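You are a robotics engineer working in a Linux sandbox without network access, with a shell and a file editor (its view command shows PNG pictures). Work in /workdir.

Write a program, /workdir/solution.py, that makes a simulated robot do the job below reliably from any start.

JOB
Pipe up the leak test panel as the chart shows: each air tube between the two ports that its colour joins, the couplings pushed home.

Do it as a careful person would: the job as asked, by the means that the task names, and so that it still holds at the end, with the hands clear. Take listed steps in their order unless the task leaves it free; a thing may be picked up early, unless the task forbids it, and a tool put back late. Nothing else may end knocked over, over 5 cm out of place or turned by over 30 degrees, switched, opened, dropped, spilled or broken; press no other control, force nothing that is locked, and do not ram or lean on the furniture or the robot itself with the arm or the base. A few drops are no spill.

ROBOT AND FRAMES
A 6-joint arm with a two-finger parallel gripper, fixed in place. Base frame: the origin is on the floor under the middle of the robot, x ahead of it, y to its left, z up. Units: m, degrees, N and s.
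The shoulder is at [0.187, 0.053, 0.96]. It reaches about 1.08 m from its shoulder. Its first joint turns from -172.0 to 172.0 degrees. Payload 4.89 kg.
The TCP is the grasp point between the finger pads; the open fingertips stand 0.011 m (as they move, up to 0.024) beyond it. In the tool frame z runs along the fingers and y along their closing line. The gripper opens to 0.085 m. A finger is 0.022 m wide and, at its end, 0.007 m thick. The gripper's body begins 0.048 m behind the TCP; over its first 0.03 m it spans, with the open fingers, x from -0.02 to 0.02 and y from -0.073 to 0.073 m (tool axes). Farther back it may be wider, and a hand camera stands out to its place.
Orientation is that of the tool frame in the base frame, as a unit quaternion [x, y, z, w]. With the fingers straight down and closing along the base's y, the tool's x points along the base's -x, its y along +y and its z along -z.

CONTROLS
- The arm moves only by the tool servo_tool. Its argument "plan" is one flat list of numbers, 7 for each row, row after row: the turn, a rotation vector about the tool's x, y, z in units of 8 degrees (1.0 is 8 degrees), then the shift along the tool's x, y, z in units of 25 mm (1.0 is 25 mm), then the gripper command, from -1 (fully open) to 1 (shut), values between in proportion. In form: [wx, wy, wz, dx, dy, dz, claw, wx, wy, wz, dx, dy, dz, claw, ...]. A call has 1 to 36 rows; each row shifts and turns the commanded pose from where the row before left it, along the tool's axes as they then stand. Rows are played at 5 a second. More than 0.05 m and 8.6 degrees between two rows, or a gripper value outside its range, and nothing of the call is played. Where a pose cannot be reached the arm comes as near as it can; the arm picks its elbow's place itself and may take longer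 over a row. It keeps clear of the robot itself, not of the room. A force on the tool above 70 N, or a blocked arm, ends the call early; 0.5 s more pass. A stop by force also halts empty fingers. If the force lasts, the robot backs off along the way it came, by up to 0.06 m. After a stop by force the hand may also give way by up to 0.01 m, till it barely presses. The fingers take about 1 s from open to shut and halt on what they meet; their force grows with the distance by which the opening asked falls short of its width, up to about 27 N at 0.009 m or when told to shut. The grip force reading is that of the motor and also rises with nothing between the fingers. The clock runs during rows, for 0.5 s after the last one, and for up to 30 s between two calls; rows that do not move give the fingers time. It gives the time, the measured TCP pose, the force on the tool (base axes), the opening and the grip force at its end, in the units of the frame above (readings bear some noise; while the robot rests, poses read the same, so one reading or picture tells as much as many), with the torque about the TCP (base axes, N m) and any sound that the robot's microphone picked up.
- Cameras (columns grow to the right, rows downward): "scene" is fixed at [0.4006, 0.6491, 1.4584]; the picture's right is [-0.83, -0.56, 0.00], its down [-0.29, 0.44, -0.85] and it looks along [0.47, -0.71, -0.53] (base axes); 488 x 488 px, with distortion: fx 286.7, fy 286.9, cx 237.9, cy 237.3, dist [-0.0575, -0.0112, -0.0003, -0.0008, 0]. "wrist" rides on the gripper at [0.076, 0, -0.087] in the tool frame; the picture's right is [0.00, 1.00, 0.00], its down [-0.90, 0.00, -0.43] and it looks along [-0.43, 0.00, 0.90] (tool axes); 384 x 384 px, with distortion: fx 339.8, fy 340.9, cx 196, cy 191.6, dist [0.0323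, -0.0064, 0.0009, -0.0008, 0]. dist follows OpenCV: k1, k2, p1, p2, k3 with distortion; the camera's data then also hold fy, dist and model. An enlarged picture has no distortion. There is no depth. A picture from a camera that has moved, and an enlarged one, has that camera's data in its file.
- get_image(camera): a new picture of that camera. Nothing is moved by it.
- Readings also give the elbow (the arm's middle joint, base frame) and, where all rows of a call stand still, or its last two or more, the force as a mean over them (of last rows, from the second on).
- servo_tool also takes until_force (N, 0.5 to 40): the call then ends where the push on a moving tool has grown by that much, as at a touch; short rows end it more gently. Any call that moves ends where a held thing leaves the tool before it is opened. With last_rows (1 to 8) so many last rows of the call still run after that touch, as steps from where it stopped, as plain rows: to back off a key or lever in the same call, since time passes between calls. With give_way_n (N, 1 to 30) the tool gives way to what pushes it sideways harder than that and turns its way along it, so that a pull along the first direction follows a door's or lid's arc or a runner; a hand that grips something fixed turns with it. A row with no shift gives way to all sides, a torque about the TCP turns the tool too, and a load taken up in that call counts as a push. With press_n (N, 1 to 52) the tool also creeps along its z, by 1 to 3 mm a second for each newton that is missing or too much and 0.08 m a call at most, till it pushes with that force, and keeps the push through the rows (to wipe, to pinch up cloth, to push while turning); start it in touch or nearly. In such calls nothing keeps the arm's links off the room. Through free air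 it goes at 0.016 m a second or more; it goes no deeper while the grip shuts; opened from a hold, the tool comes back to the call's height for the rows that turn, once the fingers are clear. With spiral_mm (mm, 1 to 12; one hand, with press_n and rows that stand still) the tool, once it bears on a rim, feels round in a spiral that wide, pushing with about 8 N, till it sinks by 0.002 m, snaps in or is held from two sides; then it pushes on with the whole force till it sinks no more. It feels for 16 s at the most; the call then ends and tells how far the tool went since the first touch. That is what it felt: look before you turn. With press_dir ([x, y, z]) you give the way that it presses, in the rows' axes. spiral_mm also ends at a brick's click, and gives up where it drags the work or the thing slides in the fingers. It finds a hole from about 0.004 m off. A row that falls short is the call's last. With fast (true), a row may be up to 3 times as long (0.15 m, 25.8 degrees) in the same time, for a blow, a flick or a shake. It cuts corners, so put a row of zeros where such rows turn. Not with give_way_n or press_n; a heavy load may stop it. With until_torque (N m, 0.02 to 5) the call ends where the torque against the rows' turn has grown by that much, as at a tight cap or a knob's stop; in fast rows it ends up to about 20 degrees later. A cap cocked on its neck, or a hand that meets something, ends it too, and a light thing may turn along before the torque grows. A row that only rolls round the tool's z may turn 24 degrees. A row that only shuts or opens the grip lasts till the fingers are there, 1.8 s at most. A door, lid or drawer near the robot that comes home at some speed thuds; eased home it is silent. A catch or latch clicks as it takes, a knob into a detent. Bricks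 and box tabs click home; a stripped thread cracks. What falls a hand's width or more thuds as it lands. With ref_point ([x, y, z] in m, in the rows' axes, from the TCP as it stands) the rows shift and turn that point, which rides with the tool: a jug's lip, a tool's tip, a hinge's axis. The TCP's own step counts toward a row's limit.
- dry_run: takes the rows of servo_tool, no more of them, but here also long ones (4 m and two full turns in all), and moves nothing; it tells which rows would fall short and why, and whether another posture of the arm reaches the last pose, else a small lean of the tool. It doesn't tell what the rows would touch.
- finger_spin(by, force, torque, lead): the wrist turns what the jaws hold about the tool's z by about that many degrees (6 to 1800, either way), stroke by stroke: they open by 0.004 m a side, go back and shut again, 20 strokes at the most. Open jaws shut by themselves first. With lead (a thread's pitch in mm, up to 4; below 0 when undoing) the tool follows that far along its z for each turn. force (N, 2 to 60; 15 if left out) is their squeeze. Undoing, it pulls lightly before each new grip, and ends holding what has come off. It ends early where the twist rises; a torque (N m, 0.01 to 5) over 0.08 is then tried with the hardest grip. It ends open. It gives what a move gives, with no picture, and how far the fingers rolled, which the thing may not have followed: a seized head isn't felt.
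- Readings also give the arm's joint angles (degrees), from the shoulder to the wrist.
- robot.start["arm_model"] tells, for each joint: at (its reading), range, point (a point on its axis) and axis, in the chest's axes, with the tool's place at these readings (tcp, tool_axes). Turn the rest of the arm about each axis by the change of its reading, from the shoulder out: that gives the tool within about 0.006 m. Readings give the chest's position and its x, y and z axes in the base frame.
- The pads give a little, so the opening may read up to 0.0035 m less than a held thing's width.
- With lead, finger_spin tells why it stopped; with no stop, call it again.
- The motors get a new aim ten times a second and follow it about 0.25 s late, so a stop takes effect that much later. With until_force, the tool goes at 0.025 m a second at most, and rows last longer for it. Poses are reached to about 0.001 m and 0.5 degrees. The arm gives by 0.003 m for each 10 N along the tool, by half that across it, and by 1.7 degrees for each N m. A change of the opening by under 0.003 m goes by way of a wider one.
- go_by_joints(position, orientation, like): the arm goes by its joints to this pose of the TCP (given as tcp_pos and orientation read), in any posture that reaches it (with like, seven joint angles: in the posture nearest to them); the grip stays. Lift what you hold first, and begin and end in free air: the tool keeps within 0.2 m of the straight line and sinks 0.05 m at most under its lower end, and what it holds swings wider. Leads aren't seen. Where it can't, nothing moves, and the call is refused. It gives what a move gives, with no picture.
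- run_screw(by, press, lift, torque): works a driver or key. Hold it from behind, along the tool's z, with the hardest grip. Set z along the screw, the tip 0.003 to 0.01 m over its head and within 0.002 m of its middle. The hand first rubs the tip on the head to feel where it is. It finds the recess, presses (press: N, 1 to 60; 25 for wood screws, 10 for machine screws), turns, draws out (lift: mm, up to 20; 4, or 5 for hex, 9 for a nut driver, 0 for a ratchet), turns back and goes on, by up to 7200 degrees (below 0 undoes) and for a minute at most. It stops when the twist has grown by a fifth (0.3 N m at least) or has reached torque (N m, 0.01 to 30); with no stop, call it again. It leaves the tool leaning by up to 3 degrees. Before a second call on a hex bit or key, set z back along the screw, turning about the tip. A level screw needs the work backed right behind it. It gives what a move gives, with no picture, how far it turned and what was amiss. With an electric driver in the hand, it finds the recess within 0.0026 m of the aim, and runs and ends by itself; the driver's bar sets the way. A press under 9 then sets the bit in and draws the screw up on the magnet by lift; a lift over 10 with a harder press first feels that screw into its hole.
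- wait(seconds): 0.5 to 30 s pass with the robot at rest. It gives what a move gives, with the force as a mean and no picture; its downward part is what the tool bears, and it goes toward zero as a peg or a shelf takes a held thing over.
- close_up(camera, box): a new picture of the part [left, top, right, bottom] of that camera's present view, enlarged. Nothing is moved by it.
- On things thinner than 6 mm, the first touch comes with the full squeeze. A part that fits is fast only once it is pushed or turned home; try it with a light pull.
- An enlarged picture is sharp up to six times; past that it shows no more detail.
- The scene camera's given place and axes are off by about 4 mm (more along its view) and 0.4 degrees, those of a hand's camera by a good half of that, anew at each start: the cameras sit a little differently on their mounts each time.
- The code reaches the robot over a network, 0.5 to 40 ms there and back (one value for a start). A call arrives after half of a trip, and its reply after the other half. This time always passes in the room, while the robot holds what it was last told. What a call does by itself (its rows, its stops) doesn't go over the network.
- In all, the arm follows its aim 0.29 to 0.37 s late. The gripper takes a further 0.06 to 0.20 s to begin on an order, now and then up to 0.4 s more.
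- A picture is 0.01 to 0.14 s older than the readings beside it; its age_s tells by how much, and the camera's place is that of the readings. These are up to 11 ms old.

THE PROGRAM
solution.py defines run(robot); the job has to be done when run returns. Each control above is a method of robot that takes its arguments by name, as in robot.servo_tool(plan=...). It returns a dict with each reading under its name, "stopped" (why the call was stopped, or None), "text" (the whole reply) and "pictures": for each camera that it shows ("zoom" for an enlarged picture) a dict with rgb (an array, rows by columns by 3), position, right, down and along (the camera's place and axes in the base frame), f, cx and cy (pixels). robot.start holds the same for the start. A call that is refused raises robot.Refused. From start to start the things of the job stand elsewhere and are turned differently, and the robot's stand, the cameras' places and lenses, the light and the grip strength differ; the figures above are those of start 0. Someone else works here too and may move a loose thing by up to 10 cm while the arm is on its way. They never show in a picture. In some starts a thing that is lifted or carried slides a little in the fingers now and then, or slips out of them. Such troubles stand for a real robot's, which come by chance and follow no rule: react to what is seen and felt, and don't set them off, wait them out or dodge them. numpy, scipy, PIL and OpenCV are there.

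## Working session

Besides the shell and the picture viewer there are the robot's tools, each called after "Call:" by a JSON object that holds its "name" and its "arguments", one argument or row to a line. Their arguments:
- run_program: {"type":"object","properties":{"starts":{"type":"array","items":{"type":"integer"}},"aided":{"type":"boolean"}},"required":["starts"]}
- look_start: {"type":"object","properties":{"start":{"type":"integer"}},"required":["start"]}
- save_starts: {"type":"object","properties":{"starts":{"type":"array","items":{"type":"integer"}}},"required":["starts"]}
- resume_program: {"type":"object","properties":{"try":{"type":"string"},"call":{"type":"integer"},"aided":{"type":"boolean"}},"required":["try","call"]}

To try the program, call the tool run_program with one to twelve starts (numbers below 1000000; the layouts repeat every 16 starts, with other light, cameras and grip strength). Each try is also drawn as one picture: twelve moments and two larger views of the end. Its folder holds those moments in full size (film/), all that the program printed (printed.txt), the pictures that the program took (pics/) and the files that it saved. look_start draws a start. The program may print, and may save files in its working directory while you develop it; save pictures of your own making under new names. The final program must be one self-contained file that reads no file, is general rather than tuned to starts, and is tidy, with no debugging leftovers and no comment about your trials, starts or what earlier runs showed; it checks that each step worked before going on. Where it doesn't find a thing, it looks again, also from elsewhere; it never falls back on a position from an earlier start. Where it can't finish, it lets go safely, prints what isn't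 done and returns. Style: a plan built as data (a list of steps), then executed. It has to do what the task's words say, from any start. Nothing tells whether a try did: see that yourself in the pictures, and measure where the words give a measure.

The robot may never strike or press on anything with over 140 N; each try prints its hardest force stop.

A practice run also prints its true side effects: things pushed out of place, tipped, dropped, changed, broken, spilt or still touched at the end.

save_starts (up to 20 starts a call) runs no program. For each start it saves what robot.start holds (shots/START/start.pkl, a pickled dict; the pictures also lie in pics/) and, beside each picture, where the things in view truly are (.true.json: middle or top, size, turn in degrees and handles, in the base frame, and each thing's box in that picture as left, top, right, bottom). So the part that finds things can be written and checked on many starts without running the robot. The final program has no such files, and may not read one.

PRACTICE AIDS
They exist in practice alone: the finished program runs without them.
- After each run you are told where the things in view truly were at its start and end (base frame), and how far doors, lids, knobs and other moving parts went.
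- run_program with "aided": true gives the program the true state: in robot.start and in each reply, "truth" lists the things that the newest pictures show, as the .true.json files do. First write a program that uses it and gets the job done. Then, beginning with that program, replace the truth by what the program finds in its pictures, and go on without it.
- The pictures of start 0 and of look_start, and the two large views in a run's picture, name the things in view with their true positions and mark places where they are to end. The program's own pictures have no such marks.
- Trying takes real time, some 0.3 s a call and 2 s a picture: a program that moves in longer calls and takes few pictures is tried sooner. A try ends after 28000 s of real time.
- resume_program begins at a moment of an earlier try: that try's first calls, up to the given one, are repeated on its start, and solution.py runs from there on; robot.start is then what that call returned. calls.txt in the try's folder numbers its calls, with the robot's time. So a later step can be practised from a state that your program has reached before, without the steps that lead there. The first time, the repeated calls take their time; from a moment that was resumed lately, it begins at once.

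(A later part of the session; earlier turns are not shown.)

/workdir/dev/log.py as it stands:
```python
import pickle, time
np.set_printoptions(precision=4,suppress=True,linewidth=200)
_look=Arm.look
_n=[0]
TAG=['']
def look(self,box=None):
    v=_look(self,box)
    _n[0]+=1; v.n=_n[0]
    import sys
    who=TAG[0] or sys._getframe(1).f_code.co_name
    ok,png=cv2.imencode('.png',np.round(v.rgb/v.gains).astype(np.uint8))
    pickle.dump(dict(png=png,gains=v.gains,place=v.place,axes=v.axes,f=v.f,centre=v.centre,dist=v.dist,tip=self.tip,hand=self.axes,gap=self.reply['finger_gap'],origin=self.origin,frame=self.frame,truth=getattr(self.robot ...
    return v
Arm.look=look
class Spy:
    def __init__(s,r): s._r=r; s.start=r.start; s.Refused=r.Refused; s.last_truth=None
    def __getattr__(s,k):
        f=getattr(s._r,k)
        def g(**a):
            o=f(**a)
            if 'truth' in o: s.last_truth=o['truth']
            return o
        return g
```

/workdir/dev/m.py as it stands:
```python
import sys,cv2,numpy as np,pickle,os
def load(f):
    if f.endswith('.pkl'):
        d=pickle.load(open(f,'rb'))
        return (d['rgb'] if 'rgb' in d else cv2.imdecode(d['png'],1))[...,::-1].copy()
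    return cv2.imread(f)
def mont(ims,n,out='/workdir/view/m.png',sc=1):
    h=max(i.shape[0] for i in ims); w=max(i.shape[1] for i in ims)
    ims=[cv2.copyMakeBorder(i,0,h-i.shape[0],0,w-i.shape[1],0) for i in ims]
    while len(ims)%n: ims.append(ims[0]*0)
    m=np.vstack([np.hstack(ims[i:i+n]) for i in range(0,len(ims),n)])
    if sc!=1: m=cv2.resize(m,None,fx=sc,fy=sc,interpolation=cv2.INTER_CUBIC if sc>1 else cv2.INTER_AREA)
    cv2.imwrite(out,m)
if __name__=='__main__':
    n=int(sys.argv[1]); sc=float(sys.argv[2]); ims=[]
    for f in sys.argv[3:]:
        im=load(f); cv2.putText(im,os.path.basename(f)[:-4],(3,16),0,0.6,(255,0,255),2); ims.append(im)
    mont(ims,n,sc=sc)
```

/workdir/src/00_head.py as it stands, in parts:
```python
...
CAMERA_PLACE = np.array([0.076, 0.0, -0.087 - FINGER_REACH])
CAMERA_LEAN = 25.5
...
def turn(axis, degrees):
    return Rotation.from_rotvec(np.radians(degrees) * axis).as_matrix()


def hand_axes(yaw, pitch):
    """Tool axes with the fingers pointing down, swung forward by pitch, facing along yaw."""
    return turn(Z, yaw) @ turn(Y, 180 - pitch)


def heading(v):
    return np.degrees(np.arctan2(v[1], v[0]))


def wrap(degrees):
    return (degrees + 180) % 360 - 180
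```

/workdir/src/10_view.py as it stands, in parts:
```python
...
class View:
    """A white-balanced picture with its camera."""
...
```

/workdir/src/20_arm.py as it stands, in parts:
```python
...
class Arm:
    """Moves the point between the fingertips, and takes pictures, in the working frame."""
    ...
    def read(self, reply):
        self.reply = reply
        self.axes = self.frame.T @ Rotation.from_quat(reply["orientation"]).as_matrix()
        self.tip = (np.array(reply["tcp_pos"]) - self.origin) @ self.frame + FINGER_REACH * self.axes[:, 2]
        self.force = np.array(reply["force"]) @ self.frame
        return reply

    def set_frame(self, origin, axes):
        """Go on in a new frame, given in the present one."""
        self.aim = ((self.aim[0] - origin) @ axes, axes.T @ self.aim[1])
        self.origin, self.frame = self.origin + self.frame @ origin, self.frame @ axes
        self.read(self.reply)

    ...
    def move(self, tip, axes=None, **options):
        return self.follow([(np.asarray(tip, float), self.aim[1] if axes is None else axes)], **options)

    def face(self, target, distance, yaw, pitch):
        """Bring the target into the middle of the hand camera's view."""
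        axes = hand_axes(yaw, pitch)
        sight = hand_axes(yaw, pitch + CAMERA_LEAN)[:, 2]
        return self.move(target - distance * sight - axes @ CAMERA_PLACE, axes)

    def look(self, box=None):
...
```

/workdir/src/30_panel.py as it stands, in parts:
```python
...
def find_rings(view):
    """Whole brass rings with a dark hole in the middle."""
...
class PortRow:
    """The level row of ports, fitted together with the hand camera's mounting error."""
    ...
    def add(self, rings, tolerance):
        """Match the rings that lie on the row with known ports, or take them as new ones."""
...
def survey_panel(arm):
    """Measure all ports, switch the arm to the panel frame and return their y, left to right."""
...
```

View /workdir/view/m.png

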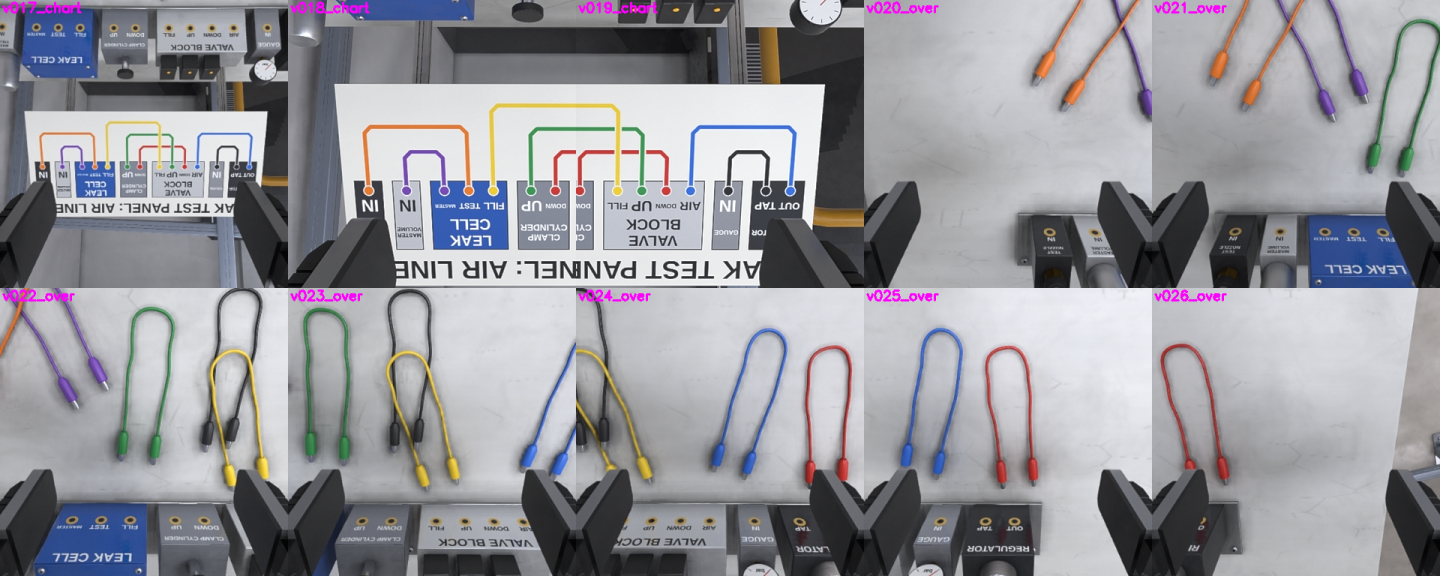

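```bash
cd /workdir; cat > dev/off.py <<'E'
import glob,pickle,sys,os
_src=''.join(open(f).read() for f in sorted(glob.glob('/workdir/src/*.py')))
open('/tmp/cur.py','w').write(_src)
sys.path.insert(0,'/tmp'); sys.path.insert(0,'/workdir/dev')
from cur import *
import cur
from m import mont
np.set_printoptions(precision=4,suppress=True,linewidth=200)
def lv(f,gains=True):
    d=pickle.load(open(f,'rb'))
    v=View(dict(rgb=cv2.imdecode(d['png'],1),f=d['f'][0],fy=d['f'][1],cx=d['centre'][0],cy=d['centre'][1],dist=d['dist']),d['place'],d['axes'],d['gains'] if gains else None)
    v.d=d; v.name=f
    v.hand=(d['tip'],d['hand'],d['gap'])
    return v
def lvs(pat): return [lv(f) for f in sorted(glob.glob(pat))]
def bgr(v): return np.clip(v.rgb,0,255).astype(np.uint8)[...,::-1].copy()
E
cat > dev/t1.py <<'E'
from off import *
for r in sys.argv[1:]:
    vs=lvs(r+'/*_panel.pkl')
    k=max(i for i,v in enumerate(vs) if 'spot' in v.name)
    rs=[find_rings(v) for v in vs[k:]]
    row=PortRow(rs[0])
    for x in rs: row.add(x,0.012)
    print([len(x) for x in rs],row.point,row.mount*1000)
    index = np.array([i for i, _ in row.sightings]); rings = [ring for _, ring in row.sightings]
    places, axes = np.array([r.view.place for r in rings]), np.array([r.view.axes for r in rings])
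    xy, sizes = np.array([r.xy for r in rings]), np.array([r.size for r in rings])
    fs=np.array([r.view.f[0] for r in rings])[:,None]
    p0=row.point.copy(); inw=turn(Z,row.yaw)[:,0]
    for fsig,csig in ((1e-6,1e-6),(0.02,1e-6),(0.02,2)):
        def e(v):
            P=p0+v[6]*inw+v[7]*Z+v[12:][index,None]*turn(Z,v[8])[:,1]
            q=(np.einsum("ni,nij->nj",P-places,axes)-v[:3])@Rotation.from_rotvec(v[3:6]).as_matrix()
            e.q=q
            return np.r_[(q[:,:2]/q[:,2:]*(1+v[9])-xy+v[10:12]/fs).ravel()/0.0004,v[:3]/0.0025,v[3:6]/0.005,v[9]/fsig,v[10:12]/csig]
        s=least_squares(e,np.r_[row.mount,0,0,row.yaw,0,0,0,row.stations],x_scale='jac')
        sd=np.sqrt(np.diag(np.linalg.inv(s.jac.T@s.jac)))
        print('  cost %.1f z %.4f+-%.4f dx %.4f+-%.4f f %.4f+-%.4f'%(s.cost,p0[2]+s.x[7],sd[7],s.x[6],sd[6],s.x[9],sd[9]),s.x[10:12],sd[10:12],s.x[:6]*1000,'size',np.median(e.q[:,2]*sizes).round(4))
E
cd dev; python3 t1.py ../runs/007_start1*
```

```text
[4, 6, 7, 6, 6, 4, 5, 3, 2, 3, 4, 3, 5, 5, 4, 3] [0.8073 0.4297 0.7875] [ 0.3806 -1.0454  0.4619 -0.8167 -3.5417  3.5053]
  cost 69.4 z 0.7875+-0.0002 dx -0.0000+-0.0001 f -0.0000+-0.0000 [ 0. -0.] [0. 0.] [ 0.3883 -0.9976  0.4668 -0.6048 -3.653   3.5134] size 0.0159
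  cost 69.3 z 0.7875+-0.0002 dx -0.0000+-0.0001 f -0.0011+-0.0025 [ 0. -0.] [0. 0.] [ 0.3834 -1.0327  0.7909 -0.6313 -3.635   3.5128] size 0.0159
  cost 65.0 z 0.7876+-0.0002 dx 0.0000+-0.0001 f -0.0013+-0.0025 [ 0.2125 -0.9535] [0.1698 0.3629] [ 0.2998 -0.0703  0.8194  5.1428 -2.8053  3.5214] size 0.0159
[6, 6, 4, 7, 6, 5, 3, 2, 3, 4, 4, 5, 4, 4, 3] [ 0.9251 -0.0284  0.7877] [ 0.8564  2.1618 -0.0008  0.9074 -0.8249 -1.0468]
  cost 89.6 z 0.7878+-0.0002 dx -0.0000+-0.0001 f 0.0000+-0.0000 [-0. -0.] [0. 0.] [ 0.893   2.0401 -0.0483  0.4367 -0.6345 -1.06  ] size 0.0157
  cost 89.1 z 0.7878+-0.0002 dx 0.0000+-0.0001 f 0.0025+-0.0024 [-0. -0.] [0. 0.] [ 0.909   2.1197 -0.7728  0.4741 -0.7011 -1.0594] size 0.0158
  cost 82.7 z 0.7879+-0.0002 dx 0.0000+-0.0001 f 0.0023+-0.0024 [-0.5224 -0.2144] [0.1607 0.1521] [ 1.0188  2.2059 -0.7241  1.2865 -2.2965 -1.0812] size 0.0157
```

```bash
cd /workdir; cat src/00_head.py src/10_view.py src/20_arm.py src/30_panel.py dev/log.py > solution.py; cat >> solution.py <<'E'
def run(robot):
    arm=Arm(Spy(robot))
    ports=survey_panel(arm)
    TAG[0]='chart'
    arm.move([-0.30,0,0.33],hand_axes(0,58))
    arm.look((0,90,200,290)); arm.look((184,90,384,290))
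    TAG[0]='over'
    known={}
    for i,y in enumerate(np.linspace(-0.44,0.44,9)):
        if not arm.face(np.array([-0.14,y,0]),0.34,0,(8,-12)[i%2]): print(arm.reply['stopped'])
        arm.look()
        for t in arm.robot.last_truth:
            if 'coupling' in t['name']: known[(t['name'],round(t['centre'][1],2))]=t
    names=['black','yellow','red','purple','blue','green','orange']
    done=0
    for n in names:
        for k,t in known.items():
            if n not in k[0] or done>=3: continue
            c=(np.array(t['centre'])-arm.origin)@arm.frame
            yaw=wrap(t['yaw']+90-heading(arm.frame[:,0]))
            if abs(yaw)>90: yaw=wrap(yaw+180)
            R=hand_axes(yaw,18); G=c-0.004*turn(Z,yaw)[:,0]; G[2]=c[2]-0.007+0.0045
            arm.move([G[0],G[1],0.12],R,gap=0.028)
            arm.move(G+0.05*Z,R)
            TAG[0]='hover_'+n; arm.look((96,40,296,240))
            arm.move(G+0.008*Z,R)
            arm.move(G-0.006*Z,R,step=0.001,until_force=4)
            print(n,'touch',arm.tip[2]-0.011*np.sin(np.radians(18)),(arm.origin+arm.frame@arm.tip)[2]-0.0034,file=open('log.txt','a'))
            arm.move(arm.tip+0.0015*Z,R)
            arm.move(arm.aim[0],gap=0)
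            print(arm.reply['finger_gap'],arm.reply['grasp_force'],file=open('log.txt','a'))
            p=arm.aim[0]
            TAG[0]='grip_'+n; arm.look((136,190,256,310))
            arm.move(p+0.04*Z)
            TAG[0]='hand_'+n; arm.look((136,190,256,310))
            arm.move(p+0.001*Z,step=0.01); arm.move(arm.aim[0],gap=0.028); arm.move(p+0.12*Z)
            done+=1
            break
E
```

```text
(no output)
```

Call:
{"name": "run_program", "arguments": {
  "starts": [0,1,2,3,5,9,11,12,13,15],
  "aided": true
}}

```text
start 0: the program ran to its end; ended at 93 s after 92 calls; force stops 0; side effects: none; picture: runs/008_start0/film.png
truly, at the start (base frame, m): blue air tube middle [0.606, 0.112, 0.743]; blue coupling middle [0.694, 0.173, 0.747], turned -68.0 degrees; blue coupling middle [0.711, 0.13, 0.747], turned -68.0 degrees; black air tube middle [0.627, -0.091, 0.744]; red air tube middle [0.542, 0.295, 0.743]; red coupling middle [0.647, 0.282, 0.747], turned -110.0 degrees; red coupling middle [0.632, 0.239, 0.747], turned -110.0 degrees; green air tube middle [0.524, -0.207, 0.745]; green coupling middle [0.625, -0.171, 0.747], turned -80.0 degrees; green coupling middle [0.63, -0.217, 0.747], turned -83.0 degrees; yellow air tube middle [0.603, -0.025, 0.745]; yellow coupling middle [0.678, 0.05, 0.747], turned -57.0 degrees; yellow coupling middle [0.703, 0.009, 0.747], turned -61.0 degrees; orange air tube middle [0.608, -0.382, 0.743]; orange coupling middle [0.712, -0.358, 0.747], turned -90.0 degrees; orange coupling middle [0.712, -0.404, 0.747], turned -90.0 degrees
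truly, at the end (base frame, m): blue air tube middle [0.606, 0.112, 0.743]; blue coupling middle [0.694, 0.173, 0.747], turned -68.0 degrees; blue coupling middle [0.711, 0.13, 0.747], turned -68.0 degrees; red air tube middle [0.543, 0.297, 0.743]; red coupling middle [0.648, 0.282, 0.747], turned -110.0 degrees; red coupling middle [0.632, 0.238, 0.747], turned -110.0 degrees; green air tube middle [0.524, -0.207, 0.745]
row 0.48973819483171266 56 [ 0.7753 -0.0799  0.7409] 0.006337668138527105 [-1.0131 -0.2893  1.2675 -2.1837 -3.1896  1.4704] [-39.8639 -62.1527 -61.9882 -39.974  -40.1057 -39.8731 -62.1081 -39.8393 -62.2414 -40.0507 -39.9361 -61.8914 -62.0638]

start 1: the program ran to its end; ended at 98 s after 92 calls; force stops 0; side effects: none; picture: runs/008_start1/film.png
truly, at the start (base frame, m): blue air tube middle [0.669, 0.234, 0.749]; blue coupling middle [0.767, 0.196, 0.747], turned -122.0 degrees; blue coupling middle [0.742, 0.157, 0.747], turned -122.0 degrees; black air tube middle [0.633, -0.04, 0.743]; black coupling middle [0.74, -0.04, 0.747], turned -78.0 degrees; red air tube middle [0.592, 0.219, 0.743]; red coupling middle [0.68, 0.279, 0.747], turned -68.0 degrees; red coupling middle [0.697, 0.237, 0.747], turned -68.0 degrees; green air tube middle [0.571, -0.171, 0.743]; green coupling middle [0.652, -0.102, 0.747], turned -62.0 degrees; green coupling middle [0.674, -0.142, 0.747], turned -62.0 degrees; yellow air tube middle [0.654, 0.08, 0.743]; yellow coupling middle [0.759, 0.1, 0.747], turned -92.0 degrees; yellow coupling middle [0.757, 0.054, 0.747], turned -92.0 degrees; orange air tube middle [0.679, -0.44, 0.743]; orange coupling middle [0.758, -0.369, 0.747], turned -61.0 degrees
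truly, at the end (base frame, m): blue air tube middle [0.667, 0.225, 0.746]; blue coupling middle [0.78, 0.214, 0.748], turned -105.0 degrees; blue coupling middle [0.744, 0.155, 0.747], turned -113.0 degrees; black air tube middle [0.633, -0.04, 0.743]; black coupling middle [0.739, -0.04, 0.747], turned -77.0 degrees; red air tube middle [0.591, 0.22, 0.743]; red coupling middle [0.679, 0.28, 0.747], turned -69.0 degrees; red coupling middle [0.695, 0.237, 0.748], turned -68.0 degrees; green air tube middle [0.571, -0.171, 0.743]; green coupling middle [0.652, -0.102, 0.747], turned -62.0 degrees; green coupling middle [0.674, -0.142, 0.747], turned -62.0 degrees; yellow air tube middle [0.654, 0.082, 0.743]; yellow coupling middle [0.759, 0.102, 0.747], turned -93.0 degrees; yellow coupling middle [0.757, 0.054, 0.747], turned -92.0 degrees; orange air tube middle [0.679, -0.44, 0.743]; orange coupling middle [0.758, -0.369, 0.747], turned -61.0 degrees
row 0.752142288310776 49 [ 0.826  -0.0297  0.7418] 0.010750965414707488 [-2.2901  3.0025 -1.0958  2.7656  5.7948  1.9912] [-40.3509 -62.2779 -62.2868 -40.1729 -40.0249 -40.2632 -62.2951 -39.8303 -62.3124 -40.1587 -40.0601 -62.2211 -62.0769]

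start 2: the program ran to its end; ended at 100 s after 92 calls; force stops 0; side effects: none; picture: runs/008_start2/film.png
truly, at the start (base frame, m): blue air tube middle [0.664, 0.241, 0.743]; blue coupling middle [0.768, 0.265, 0.747], turned -90.0 degrees; blue coupling middle [0.769, 0.219, 0.747], turned -90.0 degrees; black air tube middle [0.618, 0.052, 0.744]; black coupling middle [0.725, 0.056, 0.747], turned -100.0 degrees; black coupling middle [0.713, -0.003, 0.747], turned -111.0 degrees; red air tube middle [0.548, 0.255, 0.744]; red coupling middle [0.651, 0.282, 0.747], turned -88.0 degrees; red coupling middle [0.652, 0.236, 0.747], turned -89.0 degrees; green air tube middle [0.66, -0.058, 0.743]; green coupling middle [0.766, -0.071, 0.747], turned -109.0 degrees; green coupling middle [0.751, -0.114, 0.747], turned -109.0 degrees; yellow air tube middle [0.665, 0.076, 0.746]; yellow coupling middle [0.743, 0.151, 0.747], turned -56.0 degrees; yellow coupling middle [0.762, 0.113, 0.747], turned -57.0 degrees; orange air tube middle [0.657, -0.367, 0.743]
truly, at the end (base frame, m): blue air tube middle [0.664, 0.241, 0.743]; blue coupling middle [0.768, 0.265, 0.747], turned -90.0 degrees; blue coupling middle [0.769, 0.219, 0.747], turned -90.0 degrees; black air tube middle [0.619, 0.055, 0.744]; red air tube middle [0.549, 0.26, 0.744]; red coupling middle [0.653, 0.283, 0.747], turned -89.0 degrees; red coupling middle [0.652, 0.236, 0.747], turned -90.0 degrees; yellow air tube middle [0.665, 0.076, 0.745]; yellow coupling middle [0.744, 0.15, 0.747], turned -57.0 degrees; yellow coupling middle [0.762, 0.113, 0.747], turned -57.0 degrees; orange air tube middle [0.657, -0.367, 0.743]; purple air tube middle [0.59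, -0.203, 0.743]
row 0.5858330366789335 53 [0.8248 0.0206 0.7409] 0.020280670619669837 [-0.034  -0.294  -0.2049 -2.9796  3.8571 -4.7919] [-39.8752 -62.0637 -62.0109 -39.9791 -40.0766 -39.8669 -62.2217 -39.9852 -62.1129 -39.9973 -40.0565 -61.9313 -61.9746]

start 3: the program ran to its end; ended at 98 s after 92 calls; force stops 0; side effects: none; picture: runs/008_start3/film.png
truly, at the start (base frame, m): blue air tube middle [0.617, 0.042, 0.743]; blue coupling middle [0.705, 0.101, 0.747], turned -71.0 degrees; blue coupling middle [0.724, 0.059, 0.747], turned -70.0 degrees; black air tube middle [0.586, -0.12, 0.743]; red air tube middle [0.604, 0.222, 0.743]; red coupling middle [0.711, 0.219, 0.747], turned -104.0 degrees; red coupling middle [0.699, 0.174, 0.747], turned -104.0 degrees; green air tube middle [0.585, -0.185, 0.743]; green coupling middle [0.691, -0.179, 0.747], turned -100.0 degrees; green coupling middle [0.684, -0.225, 0.747], turned -100.0 degrees; yellow air tube middle [0.599, -0.001, 0.745]; orange air tube middle [0.571, -0.362, 0.743]; orange coupling middle [0.675, -0.338, 0.747], turned -90.0 degrees; orange coupling middle [0.675, -0.384, 0.747], turned -90.0 degrees; purple air tube middle [0.674, -0.318, 0.744]; purple coupling middle [0.775, -0.279, 0.747], turned -87.0 degrees
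truly, at the end (base frame, m): blue air tube middle [0.617, 0.042, 0.743]; blue coupling middle [0.705, 0.101, 0.747], turned -71.0 degrees; blue coupling middle [0.724, 0.059, 0.747], turned -70.0 degrees; black air tube middle [0.586, -0.117, 0.743]; red air tube middle [0.605, 0.224, 0.743]; red coupling middle [0.711, 0.22, 0.747], turned -104.0 degrees; red coupling middle [0.699, 0.174, 0.747], turned -104.0 degrees; green air tube middle [0.585, -0.185, 0.743]; yellow air tube middle [0.599, -0.001, 0.745]; orange air tube middle [0.571, -0.362, 0.743]; purple air tube middle [0.674, -0.318, 0.744]
row 0.8001653350084887 53 [ 0.8254 -0.1297  0.741 ] -0.039006759598922414 [-3.3077 -2.2876 -2.9512  0.9569  6.376   0.9418] [-40.2568 -62.1811 -62.5883 -39.9285 -39.8804 -39.8555 -62.5824 -39.6502 -62.2006 -40.179  -39.8978 -62.0615 -62.0342]

start 5: the program ran to its end; ended at 91 s after 92 calls; force stops 0; side effects: none; picture: runs/008_start5/film.png
truly, at the start (base frame, m): blue air tube middle [0.594, 0.172, 0.743]; blue coupling middle [0.698, 0.196, 0.747], turned -89.0 degrees; blue coupling middle [0.698, 0.15, 0.747], turned -89.0 degrees; black air tube middle [0.546, -0.067, 0.743]; black coupling middle [0.639, -0.014, 0.747], turned -73.0 degrees; black coupling middle [0.653, -0.058, 0.747], turned -73.0 degrees; red air tube middle [0.458, 0.155, 0.743]; red coupling middle [0.562, 0.176, 0.747], turned -91.0 degrees; red coupling middle [0.561, 0.13, 0.747], turned -91.0 degrees; green air tube middle [0.546, -0.184, 0.747]; green coupling middle [0.629, -0.13, 0.747], turned -57.0 degrees; green coupling middle [0.655, -0.168, 0.747], turned -57.0 degrees; yellow air tube middle [0.61, 0.063, 0.743]; yellow coupling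 middle [0.705, 0.111, 0.747], turned -76.0 degrees; yellow coupling middle [0.716, 0.066, 0.747], turned -76.0 degrees; orange air tube middle [0.574, -0.289, 0.743]
truly, at the end (base frame, m): blue air tube middle [0.594, 0.172, 0.743]; blue coupling middle [0.698, 0.196, 0.747], turned -89.0 degrees; blue coupling middle [0.698, 0.15, 0.747], turned -89.0 degrees; black air tube middle [0.547, -0.066, 0.743]; black coupling middle [0.641, -0.013, 0.747], turned -73.0 degrees; black coupling middle [0.653, -0.058, 0.747], turned -73.0 degrees; red air tube middle [0.458, 0.156, 0.743]; red coupling middle [0.562, 0.176, 0.747], turned -91.0 degrees; red coupling middle [0.561, 0.13, 0.747], turned -91.0 degrees; green air tube middle [0.546, -0.184, 0.747]; green coupling middle [0.629, -0.13, 0.747], turned -57.0 degrees; green coupling middle [0.655, -0.168, 0.747], turned -57.0 degrees; yellow air tube middle [0.609, 0.064, 0.743]; yellow coupling middle [0.704, 0.111, 0.747], turned -76.0 degrees; yellow coupling middle [0.716, 0.066, 0.747], turned -76.0 degrees; orange air tube middle [0.574, -0.289, 0.743]
row 0.47409863570877686 51 [ 0.7754 -0.0291  0.7398] -0.012914526714939404 [ 1.8494 -1.0555 -1.0551 -1.4284  4.9303 -0.2544] [-39.8784 -62.1239 -61.9405 -40.021  -39.9423 -39.8251 -62.102  -40.1907 -62.1192 -39.9504 -39.955  -62.0056 -61.9274]

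start 9: the program ran to its end; ended at 104 s after 92 calls; force stops 0; side effects: none; picture: runs/008_start9/film.png
truly, at the start (base frame, m): blue air tube middle [0.682, 0.113, 0.743]; blue coupling middle [0.787, 0.092, 0.747], turned -114.0 degrees; blue coupling middle [0.768, 0.05, 0.747], turned -114.0 degrees; black air tube middle [0.694, -0.161, 0.743]; black coupling middle [0.791, -0.115, 0.747], turned -77.0 degrees; black coupling middle [0.801, -0.16, 0.747], turned -77.0 degrees; red air tube middle [0.761, 0.284, 0.743]; green air tube middle [0.774, -0.177, 0.744]; green coupling middle [0.875, -0.142, 0.747], turned -84.0 degrees; green coupling middle [0.881, -0.188, 0.747], turned -83.0 degrees; yellow air tube middle [0.778, 0.022, 0.743]; orange air tube middle [0.675, -0.459, 0.743]; orange coupling middle [0.773, -0.417, 0.747], turned -80.0 degrees; orange coupling middle [0.781, -0.462, 0.747], turned -80.0 degrees; purple air tube middle [0.77, -0.302, 0.743]; purple coupling middle [0.877, -0.306, 0.747], turned -105.0 degrees
truly, at the end (base frame, m): blue air tube middle [0.683, 0.114, 0.743]; black air tube middle [0.694, -0.161, 0.743]; red air tube middle [0.762, 0.286, 0.743]; red coupling middle [0.859, 0.243, 0.747], turned -126.0 degrees; red coupling middle [0.832, 0.205, 0.747], turned -126.0 degrees; yellow air tube middle [0.778, 0.021, 0.745]; yellow coupling middle [0.861, 0.093, 0.747], turned -81.0 degrees; yellow coupling middle [0.868, 0.048, 0.747], turned -83.0 degrees
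row 0.4427673052441263 52 [ 0.9261 -0.1305  0.7416] -0.08772056170769672 [-0.9976  1.5144 -2.7015  2.556   4.2253  2.9125] [-40.1231 -62.2992 -62.2724 -40.0427 -40.0236 -39.8343 -62.5319 -39.7606 -62.0771 -40.0613 -39.9256 -61.8566 -61.9153]

start 11: the program ran to its end; ended at 93 s after 90 calls; force stops 0; side effects: none; picture: runs/008_start11/film.png
truly, at the start (base frame, m): blue air tube middle [0.697, 0.176, 0.743]; blue coupling middle [0.794, 0.131, 0.747], turned -102.0 degrees; black air tube middle [0.698, -0.06, 0.744]; black coupling middle [0.793, -0.108, 0.747], turned -106.0 degrees; red air tube middle [0.623, 0.258, 0.743]; red coupling middle [0.725, 0.232, 0.747], turned -117.0 degrees; red coupling middle [0.704, 0.188, 0.747], turned -118.0 degrees; green air tube middle [0.626, -0.21, 0.743]; green coupling middle [0.724, -0.17, 0.747], turned -79.0 degrees; green coupling middle [0.732, -0.215, 0.747], turned -82.0 degrees; yellow air tube middle [0.717, 0.012, 0.743]; yellow coupling middle [0.812, 0.062, 0.747], turned -73.0 degrees; yellow coupling middle [0.823, 0.017, 0.747], turned -79.0 degrees; orange air tube middle [0.722, -0.403, 0.743]; orange coupling middle [0.825, -0.378, 0.747], turned -89.0 degrees; orange coupling middle [0.826, -0.424, 0.747], turned -89.0 degrees
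truly, at the end (base frame, m): blue air tube middle [0.697, 0.176, 0.743]; blue coupling middle [0.803, 0.176, 0.747], turned -103.0 degrees; blue coupling middle [0.794, 0.131, 0.747], turned -102.0 degrees; black air tube middle [0.698, -0.062, 0.743]; red air tube middle [0.624, 0.26, 0.743]; red coupling middle [0.725, 0.231, 0.747], turned -119.0 degrees; red coupling middle [0.704, 0.188, 0.747], turned -119.0 degrees; green air tube middle [0.626, -0.21, 0.743]; green coupling middle [0.724, -0.17, 0.747], turned -79.0 degrees; green coupling middle [0.732, -0.215, 0.747], turned -82.0 degrees; yellow air tube middle [0.717, 0.014, 0.743]; yellow coupling middle [0.812, 0.062, 0.747], turned -74.0 degrees; yellow coupling middle [0.823, 0.017, 0.747], turned -77.0 degrees; orange air tube middle [0.722, -0.403, 0.743]; purple air tube middle [0.685, -0.273, 0.743]
row 0.32673252201073444 48 [ 0.8757 -0.0799  0.7406] 0.0009654768412432618 [-0.2528  3.1413 -2.4381 -2.3098  1.7261  1.1653] [-40.0123 -62.2185 -62.1923 -40.0264 -39.8001 -39.702  -62.3536 -39.9794 -62.1416 -40.0431 -40.0198 -61.9841 -61.8032]

start 12: the program ran to its end; ended at 103 s after 92 calls; force stops 0; side effects: none; picture: runs/008_start12/film.png
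truly, at the start (base frame, m): blue air tube middle [0.644, 0.184, 0.744]; blue coupling middle [0.741, 0.202, 0.747], turned -98.0 degrees; blue coupling middle [0.751, 0.186, 0.747], turned -79.0 degrees; black air tube middle [0.642, -0.009, 0.743]; black coupling middle [0.737, 0.039, 0.747], turned -76.0 degrees; black coupling middle [0.748, -0.005, 0.747], turned -76.0 degrees; red air tube middle [0.693, 0.261, 0.745]; red coupling middle [0.76, 0.343, 0.747], turned -54.0 degrees; red coupling middle [0.788, 0.307, 0.747], turned -52.0 degrees; green air tube middle [0.72, -0.13, 0.743]; green coupling middle [0.809, -0.071, 0.747], turned -69.0 degrees; green coupling middle [0.825, -0.114, 0.747], turned -69.0 degrees; yellow air tube middle [0.708, 0.07, 0.743]; yellow coupling middle [0.792, 0.133, 0.747], turned -62.0 degrees; yellow coupling middle [0.813, 0.092, 0.747], turned -62.0 degrees; orange air tube middle [0.696, -0.283, 0.743]
truly, at the end (base frame, m): blue air tube middle [0.644, 0.184, 0.744]; blue coupling middle [0.741, 0.202, 0.747], turned -98.0 degrees; blue coupling middle [0.751, 0.186, 0.747], turned -79.0 degrees; black air tube middle [0.641, -0.008, 0.743]; black coupling middle [0.737, 0.039, 0.747], turned -77.0 degrees; red air tube middle [0.693, 0.26, 0.745]; red coupling middle [0.759, 0.343, 0.747], turned -53.0 degrees; red coupling middle [0.788, 0.307, 0.747], turned -52.0 degrees; green air tube middle [0.72, -0.13, 0.743]; yellow air tube middle [0.704, 0.075, 0.743]; yellow coupling middle [0.792, 0.135, 0.747], turned -63.0 degrees; yellow coupling middle [0.809, 0.09, 0.747], turned -65.0 degrees; orange air tube middle [0.696, -0.283, 0.743]; orange coupling middle [0.802, -0.284, 0.747], turned -103.0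 degrees; purple air tube middle [0.595, -0.096, 0.743]; purple coupling middle [0.701, -0.087, 0.747], turned -98.0 degrees
row 0.4198491073963853 54 [0.8756 0.019  0.7415] 0.006817609451193147 [ 1.1139  1.1804  0.5774 -3.5888  0.0057  4.2527] [-39.9491 -62.0322 -62.1005 -39.9508 -39.9406 -39.8218 -62.1213 -39.8311 -62.1675 -40.0044 -40.0272 -62.0855 -62.1216]

start 13: the program ran to its end; ended at 94 s after 92 calls; force stops 0; side effects: none; picture: runs/008_start13/film.png
truly, at the start (base frame, m): blue air tube middle [0.764, 0.171, 0.744]; blue coupling middle [0.864, 0.209, 0.747], turned -83.0 degrees; blue coupling middle [0.87, 0.161, 0.747], turned -83.0 degrees; black air tube middle [0.735, -0.006, 0.743]; black coupling middle [0.841, 0.01, 0.747], turned -94.0 degrees; black coupling middle [0.838, -0.036, 0.747], turned -94.0 degrees; red air tube middle [0.668, 0.293, 0.743]; red coupling middle [0.774, 0.292, 0.747], turned -103.0 degrees; red coupling middle [0.764, 0.248, 0.747], turned -103.0 degrees; green air tube middle [0.739, -0.14, 0.743]; green coupling middle [0.839, -0.103, 0.747], turned -82.0 degrees; green coupling middle [0.845, -0.149, 0.747], turned -82.0 degrees; yellow air tube middle [0.774, 0.136, 0.744]; yellow coupling middle [0.88, 0.102, 0.747], turned -118.0 degrees; yellow coupling middle [0.847, 0.065, 0.747], turned -120.0 degrees; orange air tube middle [0.629, -0.304, 0.743]
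truly, at the end (base frame, m): blue air tube middle [0.763, 0.174, 0.744]; blue coupling middle [0.864, 0.209, 0.747], turned -83.0 degrees; blue coupling middle [0.87, 0.163, 0.747], turned -87.0 degrees; black air tube middle [0.736, -0.003, 0.743]; black coupling middle [0.842, 0.012, 0.747], turned -95.0 degrees; black coupling middle [0.838, -0.036, 0.747], turned -94.0 degrees; red air tube middle [0.668, 0.295, 0.743]; red coupling middle [0.774, 0.292, 0.747], turned -105.0 degrees; red coupling middle [0.764, 0.248, 0.747], turned -103.0 degrees; green air tube middle [0.739, -0.14, 0.743]; green coupling middle [0.839, -0.103, 0.747], turned -82.0 degrees; green coupling middle [0.845, -0.149, 0.747], turned -82.0 degrees; yellow air tube middle [0.775, 0.137, 0.744]; yellow coupling middle [0.88, 0.102, 0.747], turned -119.0 degrees; yellow coupling middle [0.847, 0.064, 0.747], turned -119.0 degrees; orange air tube middle [0.629, -0.304, 0.743]
row 0.4412971954671272 54 [ 0.9251 -0.0303  0.7412] -0.008554252088733703 [-2.8776 -1.2671 -0.9014 -1.5206  5.7397  0.7413] [-39.8938 -62.1511 -62.0636 -39.8897 -40.0913 -39.8072 -62.2076 -39.7777 -62.1891 -40.0347 -40.0548 -62.0452 -62.1225]

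start 15: the program ran to its end; ended at 101 s after 92 calls; force stops 0; side effects: none; picture: runs/008_start15/film.png
truly, at the start (base frame, m): blue air tube middle [0.694, 0.18, 0.746]; blue coupling middle [0.792, 0.204, 0.747], turned 108.0 degrees; blue coupling middle [0.796, 0.161, 0.747], turned 76.0 degrees; black air tube middle [0.727, 0.013, 0.743]; black coupling middle [0.833, -0.003, 0.747], turned -111.0 degrees; black coupling middle [0.816, -0.046, 0.747], turned -111.0 degrees; red air tube middle [0.739, 0.265, 0.743]; red coupling middle [0.835, 0.311, 0.747], turned -77.0 degrees; red coupling middle [0.846, 0.266, 0.747], turned -77.0 degrees; green air tube middle [0.685, -0.098, 0.743]; green coupling middle [0.792, -0.106, 0.747], turned -107.0 degrees; green coupling middle [0.778, -0.15, 0.747], turned -107.0 degrees; yellow air tube middle [0.705, 0.109, 0.743]; yellow coupling middle [0.818, 0.102, 0.747], turned -101.0 degrees; yellow coupling middle [0.792, 0.06, 0.747], turned -101.0 degrees; orange air tube middle [0.639, -0.287, 0.743]
truly, at the end (base frame, m): blue air tube middle [0.694, 0.18, 0.746]; blue coupling middle [0.792, 0.204, 0.747], turned 108.0 degrees; blue coupling middle [0.796, 0.161, 0.747], turned 76.0 degrees; black air tube middle [0.728, 0.015, 0.743]; black coupling middle [0.834, -0.003, 0.747], turned -112.0 degrees; black coupling middle [0.816, -0.046, 0.747], turned -111.0 degrees; red air tube middle [0.739, 0.266, 0.743]; red coupling middle [0.834, 0.311, 0.747], turned -77.0 degrees; red coupling middle [0.846, 0.266, 0.747], turned -77.0 degrees; green air tube middle [0.685, -0.098, 0.743]; green coupling middle [0.792, -0.106, 0.747], turned -107.0 degrees; green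 coupling middle [0.778, -0.15, 0.747], turned -107.0 degrees; yellow air tube middle [0.707, 0.112, 0.743]; yellow coupling middle [0.818, 0.102, 0.747], turned -103.0 degrees; yellow coupling middle [0.793, 0.06, 0.747], turned -103.0 degrees; orange air tube middle [0.639, -0.287, 0.743]
row 0.31219653829253624 53 [ 0.9247 -0.0301  0.7406] -0.02857673921885365 [ 0.1093  0.8178 -0.0104  4.0859  5.3865  3.5574] [-39.8847 -62.1407 -61.9592 -40.0409 -39.9277 -39.9206 -62.0854 -39.7968 -62.1692 -39.9672 -40.036  -62.1639 -61.9032]
```

```bash
cd /workdir; for s in 0 1 2 3 5 9 11 12 13 15; do echo $s $(awk '/touch/{printf "%s %.4f %.4f ",$1,$3,$4} !/touch/{printf "(%s %s) ",$1,$2}' runs/008_start$s/log.txt); done; cd dev; python3 t1.py ../runs/008_start{1,3,5,9} | cut -c1-170; cd ..; python3 dev/m.py 6 0.62 runs/008_start{1,3,5,9,11,13}/*hand_black.pkl runs/008_start{1,3,5,9,11,13}/v011*.pkl runs/008_start{1,3,5,9,11,13}/v024*.pkl 2>&1 | tail -1
```

```text
0 black -0.0008 0.7401 (0.0142 26.5) yellow -0.0007 0.7402 (0.014 27.0) red -0.0009 0.7400 (0.0143 26.9)
1 black -0.0017 0.7401 (0.0141 37.7) yellow -0.0018 0.7401 (0.0138 37.5) red -0.0015 0.7403 (0.014 37.9)
2 black -0.0005 0.7404 (0.0139 38.8) yellow -0.0007 0.7402 (0.0136 39.0) red 0.0030 0.7439 (0.0141 38.9)
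3 black -0.0009 0.7400 (0.0141 33.5) yellow -0.0009 0.7400 (0.0135 34.2) red -0.0006 0.7404 (0.014 33.9)
5 black 0.0005 0.7403 (0.0141 44.3) yellow 0.0005 0.7402 (0.0142 43.7) red 0.0036 0.7434 (0.014 43.8)
9 black -0.0014 0.7402 (0.014 24.0) yellow -0.0016 0.7400 (0.0141 24.2) red -0.0014 0.7402 (0.0139 23.7)
11 black -0.0005 0.7401 (0.014 36.6) yellow -0.0004 0.7402 (0.0139 36.8) red -0.0005 0.7402 (0.0139 37.2)
12 black -0.0013 0.7402 (0.0139 43.1) yellow -0.0013 0.7402 (0.014 42.3) red -0.0015 0.7400 (0.0136 43.0)
13 black -0.0012 0.7400 (0.0143 22.8) yellow -0.0011 0.7401 (0.014 22.8) red -0.0012 0.7400 (0.0139 22.9)
15 black -0.0004 0.7402 (0.0137 22.4) yellow -0.0003 0.7403 (0.0141 22.4) red -0.0007 0.7399 (0.0143 23.0)
[5, 6, 6, 3, 7, 6, 3, 2, 3, 4, 3, 5, 5, 4, 3] [0.8256 0.0032 0.7878] [-2.3314  2.2714 -1.4341  1.2963  5.5126  2.0159]
  cost 366.2 z 0.7880+-0.0002 dx -0.0001+-0.0001 f 0.0000+-0.0000 [ 0. -0.] [0. 0.] [-2.1381  2.8535 -1.6242  3.0975  5.1193  1.9785] size 0.0159
  cost 365.2 z 0.7881+-0.0002 dx -0.0000+-0.0001 f 0.0041+-0.0029 [ 0. -0.] [0. 0.] [-2.1246  2.964  -2.8209  3.1767  4.966   1.9785] size 0.016
  cost 286.3 z 0.7884+-0.0002 dx 0.0001+-0.0001 f 0.0031+-0.0030 [ 0.2779 -1.9926] [0.1667 0.1601] [-2.1784  4.1818 -2.7005 11.3977  5.8859  2.026 ] size 0.016
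[5, 6, 3, 6, 7, 6, 3, 2, 3, 4, 4, 5, 5, 4, 3] [ 0.8255 -0.0023  0.787 ] [-3.3077 -2.2876 -2.9512  0.9569  6.376   0.9418]
  cost 430.5 z 0.7872+-0.0002 dx 0.0000+-0.0001 f -0.0000+-0.0000 [-0. -0.] [0. 0.] [-3.7075 -1.9002 -3.1962  1.432   6.6993  0.8639] size 0.016
  cost 429.8 z 0.7872+-0.0002 dx -0.0000+-0.0001 f -0.0032+-0.0027 [-0. -0.] [0. 0.] [-3.7069 -1.9973 -2.2425  1.383   6.7418  0.8585] size 0.016
  cost 380.8 z 0.7872+-0.0002 dx 0.0000+-0.0001 f -0.0048+-0.0027 [-1.5723 -0.4401] [0.166  0.1602] [-3.2048 -1.7564 -1.8109  3.2177  1.1343  0.8195] size 0.0159
[6, 6, 4, 3, 7, 6, 3, 2, 3, 4, 3, 5, 5, 4, 3] [0.7754 0.022  0.7858] [ 1.8494 -1.0555 -1.0551 -1.4284  4.9303 -0.2544]
  cost 84.9 z 0.7859+-0.0002 dx 0.0000+-0.0001 f 0.0000+-0.0000 [-0. -0.] [0. 0.] [ 1.9252 -1.0254 -1.1048 -1.5383  4.8817 -0.2816] size 0.016
  cost 84.9 z 0.7859+-0.0002 dx 0.0000+-0.0001 f 0.0006+-0.0025 [-0. -0.] [0. 0.] [ 1.9248 -1.0038 -1.2751 -1.5305  4.8822 -0.2805] size 0.016
  cost 69.5 z 0.7860+-0.0002 dx 0.0001+-0.0001 f -0.0004+-0.0026 [-0.3633 -0.7891] [0.1635 0.1562] [ 2.0049 -0.5999 -1.0624  1.5215  3.6758 -0.1956] size 0.016
[5, 6, 3, 6, 7, 6, 3, 2, 3, 4, 3, 5, 5, 4, 3] [ 0.9263 -0.0049  0.7876] [-0.9976  1.5144 -2.7015  2.556   4.2253  2.9125]
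  cost 247.5 z 0.7880+-0.0002 dx 0.0000+-0.0001 f -0.0000+-0.0000 [-0. -0.] [0. 0.] [-1.0307  1.8779 -2.8801  2.7407  5.2263  2.9418] size 0.0158
  cost 246.9 z 0.7879+-0.0002 dx -0.0000+-0.0001 f -0.0031+-0.0028 [-0. -0.] [0. 0.] [-1.0372  1.7698 -1.9678  2.6727  5.2805  2.9378] size 0.0158
  cost 196.0 z 0.7879+-0.0002 dx -0.0001+-0.0001 f -0.0057+-0.0028 [-1.6162 -0.4149] [0.1663 0.1578] [-0.6086  1.9028 -1.2091  4.2652 -0.1927  2.8809] size 0.0158
```

```bash
cd /workdir; cat src/00_head.py src/10_view.py src/20_arm.py src/30_panel.py dev/log.py > solution.py; cat >> solution.py <<'E'
def run(robot):
    arm=Arm(Spy(robot))
    arm.set_frame(np.array([0.825,-0.03,0.74]),np.eye(3))
    arm.face(np.array([0,0,0.046]),0.3,0,28)
    TAG[0]='same'
    arm.look(); arm.look((0,0,384,384)); arm.look((52,52,332,332)); arm.look((96,96,288,288)); arm.look((0,100,192,292)); arm.look((192,50,384,242)); arm.look((160,150,250,240)); arm.look()
    TAG[0]='cal'
    for i,(d,yaw,p,roll) in enumerate([(0.25,30,30,0),(0.25,-35,12,0),(0.25,0,40,0),(0.25,35,12,0),(0.25,-35,32,0),(0.25,0,30,45),(0.25,0,30,-45),(0.4,0,45,0),(0.4,0,15,0),(0.25,0,8,0),(0.27,0,30,80),(0.27,0,30,-80),(0.2,0,25,0)]):
        axes=hand_axes(yaw,p); sight=hand_axes(yaw,p+CAMERA_LEAN)[:,2]; axes=turn(sight,roll)@axes
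        arm.move(np.array([0,0,0.046])-d*sight-axes@CAMERA_PLACE,axes)
        arm.look((52,52,332,332))
E
```

```text
(no output)
```

Call:
{"name": "run_program", "arguments": {
  "starts": [1],
  "aided": true
}}

```text
start 1: the program ran to its end; ended at 35 s after 35 calls; force stops 0; side effects: none; picture: runs/009_start1/film.png
truly, at the start (base frame, m): blue air tube middle [0.669, 0.234, 0.749]; blue coupling middle [0.767, 0.196, 0.747], turned -122.0 degrees; blue coupling middle [0.742, 0.157, 0.747], turned -122.0 degrees; black air tube middle [0.633, -0.04, 0.743]; black coupling middle [0.74, -0.04, 0.747], turned -78.0 degrees; red air tube middle [0.592, 0.219, 0.743]; red coupling middle [0.68, 0.279, 0.747], turned -68.0 degrees; red coupling middle [0.697, 0.237, 0.747], turned -68.0 degrees; green air tube middle [0.571, -0.171, 0.743]; green coupling middle [0.652, -0.102, 0.747], turned -62.0 degrees; green coupling middle [0.674, -0.142, 0.747], turned -62.0 degrees; yellow air tube middle [0.654, 0.08, 0.743]; yellow coupling middle [0.759, 0.1, 0.747], turned -92.0 degrees; yellow coupling middle [0.757, 0.054, 0.747], turned -92.0 degrees; orange air tube middle [0.679, -0.44, 0.743]; orange coupling middle [0.758, -0.369, 0.747], turned -61.0 degrees
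truly, at the end (base frame, m): blue air tube middle [0.669, 0.234, 0.749]; blue coupling middle [0.767, 0.196, 0.747], turned -122.0 degrees; blue coupling middle [0.742, 0.157, 0.747], turned -122.0 degrees; black air tube middle [0.633, -0.04, 0.743]; black coupling middle [0.73, 0.005, 0.747], turned -78.0 degrees; black coupling middle [0.74, -0.04, 0.747], turned -78.0 degrees; red air tube middle [0.592, 0.219, 0.743]; green air tube middle [0.571, -0.171, 0.743]; green coupling middle [0.652, -0.102, 0.747], turned -62.0 degrees; green coupling middle [0.674, -0.142, 0.747], turned -62.0 degrees; yellow air tube middle [0.654, 0.08, 0.743]; yellow coupling middle [0.759, 0.1, 0.747], turned -92.0 degrees; yellow coupling middle [0.757, 0.054, 0.747], turned -92.0 degrees; orange air tube middle [0.679, -0.44, 0.743]; orange coupling middle [0.758, -0.369, 0.747], turned -61.0 degrees; orange coupling middle [0.781, -0.409, 0.747], turned -61.0 degrees
```

```bash
cd /workdir/dev; cat > t2.py <<'E'
from off import *
vs=lvs('../runs/009_start1/*same.pkl')
ref=find_rings(vs[1])
for v in vs:
    print(v.f,v.centre,v.dist[:1],[ (340*min((r.xy-q.xy for q in ref),key=np.linalg.norm)).round(2).tolist() for r in sorted(find_rings(v),key=lambda r:r.xy[0])])
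E
python3 t2.py; sed -e "s#/\*_panel.pkl#/*_cal.pkl#; s#k=max.*#k=0#" t1.py > t1b.py; python3 t1b.py ../runs/009_start1 | cut -c1-190
```

```text
[339.8 340.9] [196.  191.6] [0.0323] [[0.1, -0.16], [-0.01, -0.11], [0.04, -0.08], [0.04, -0.09], [-0.0, -0.04], [0.02, -0.08], [0.04, -0.07]]
[343. 343.] [195.6 191.7] [0.] [[0.0, 0.0], [0.0, 0.0], [0.0, 0.0], [0.0, 0.0], [0.0, 0.0], [0.0, 0.0], [0.0, 0.0]]
[468.4 468.4] [197.2 191.6] [0.] [[0.33, -0.32], [0.26, -0.18], [0.24, -0.19], [0.24, -0.16], [0.28, -0.17]]
[681.4 681.4] [199.7 191.3] [0.] [[0.47, -0.22], [0.46, -0.24], [0.48, -0.18]]
[683.8 683.8] [390.7 183.3] [0.] [[0.56, -0.31], [0.51, -0.31], [0.51, -0.22], [0.49, -0.23]]
[684. 684.] [  8.1 282.9] [0.] [[0.63, -0.22], [0.7, -0.23], [0.75, -0.22]]
[1449.9 1449.9] [153.6 177.4] [0.] [[0.75, -0.17]]
[339.8 340.9] [196.  191.6] [0.0323] [[0.68, -0.54], [0.52, -0.52], [0.5, -0.46], [0.49, -0.45], [0.48, -0.38], [0.54, -0.44], [0.55, -0.43]]
[5, 4, 4, 4, 5, 5, 6, 7, 6, 4, 4, 4, 3] [0.0329 0.0799 0.0261] [-0.8479 17.6557 39.5657 60.0848 -1.4926  5.2446]
  cost 20764.8 z 0.0242+-0.0001 dx -0.0020+-0.0001 f 0.0000+-0.0000 [-0.  0.] [0. 0.] [ -0.1828  19.5868  51.5023  67.7004  -4.8199 -27.2772] size 0.0136
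  cost 17937.3 z 0.0323+-0.0001 dx -0.0144+-0.0002 f 0.7627+-0.0164 [-0. -0.] [0. 0.] [ -0.46    13.1537  32.1837  47.112   -1.591  -21.9004] size 0.0139
  cost 17718.2 z 0.0318+-0.0001 dx -0.0137+-0.0002 f 0.6732+-0.0159 [-47.9644  -1.7384] [1.6874 1.3096] [ -0.2756  13.5916  34.01    50.1142 -63.38   -25.6302] size 0.0138
```

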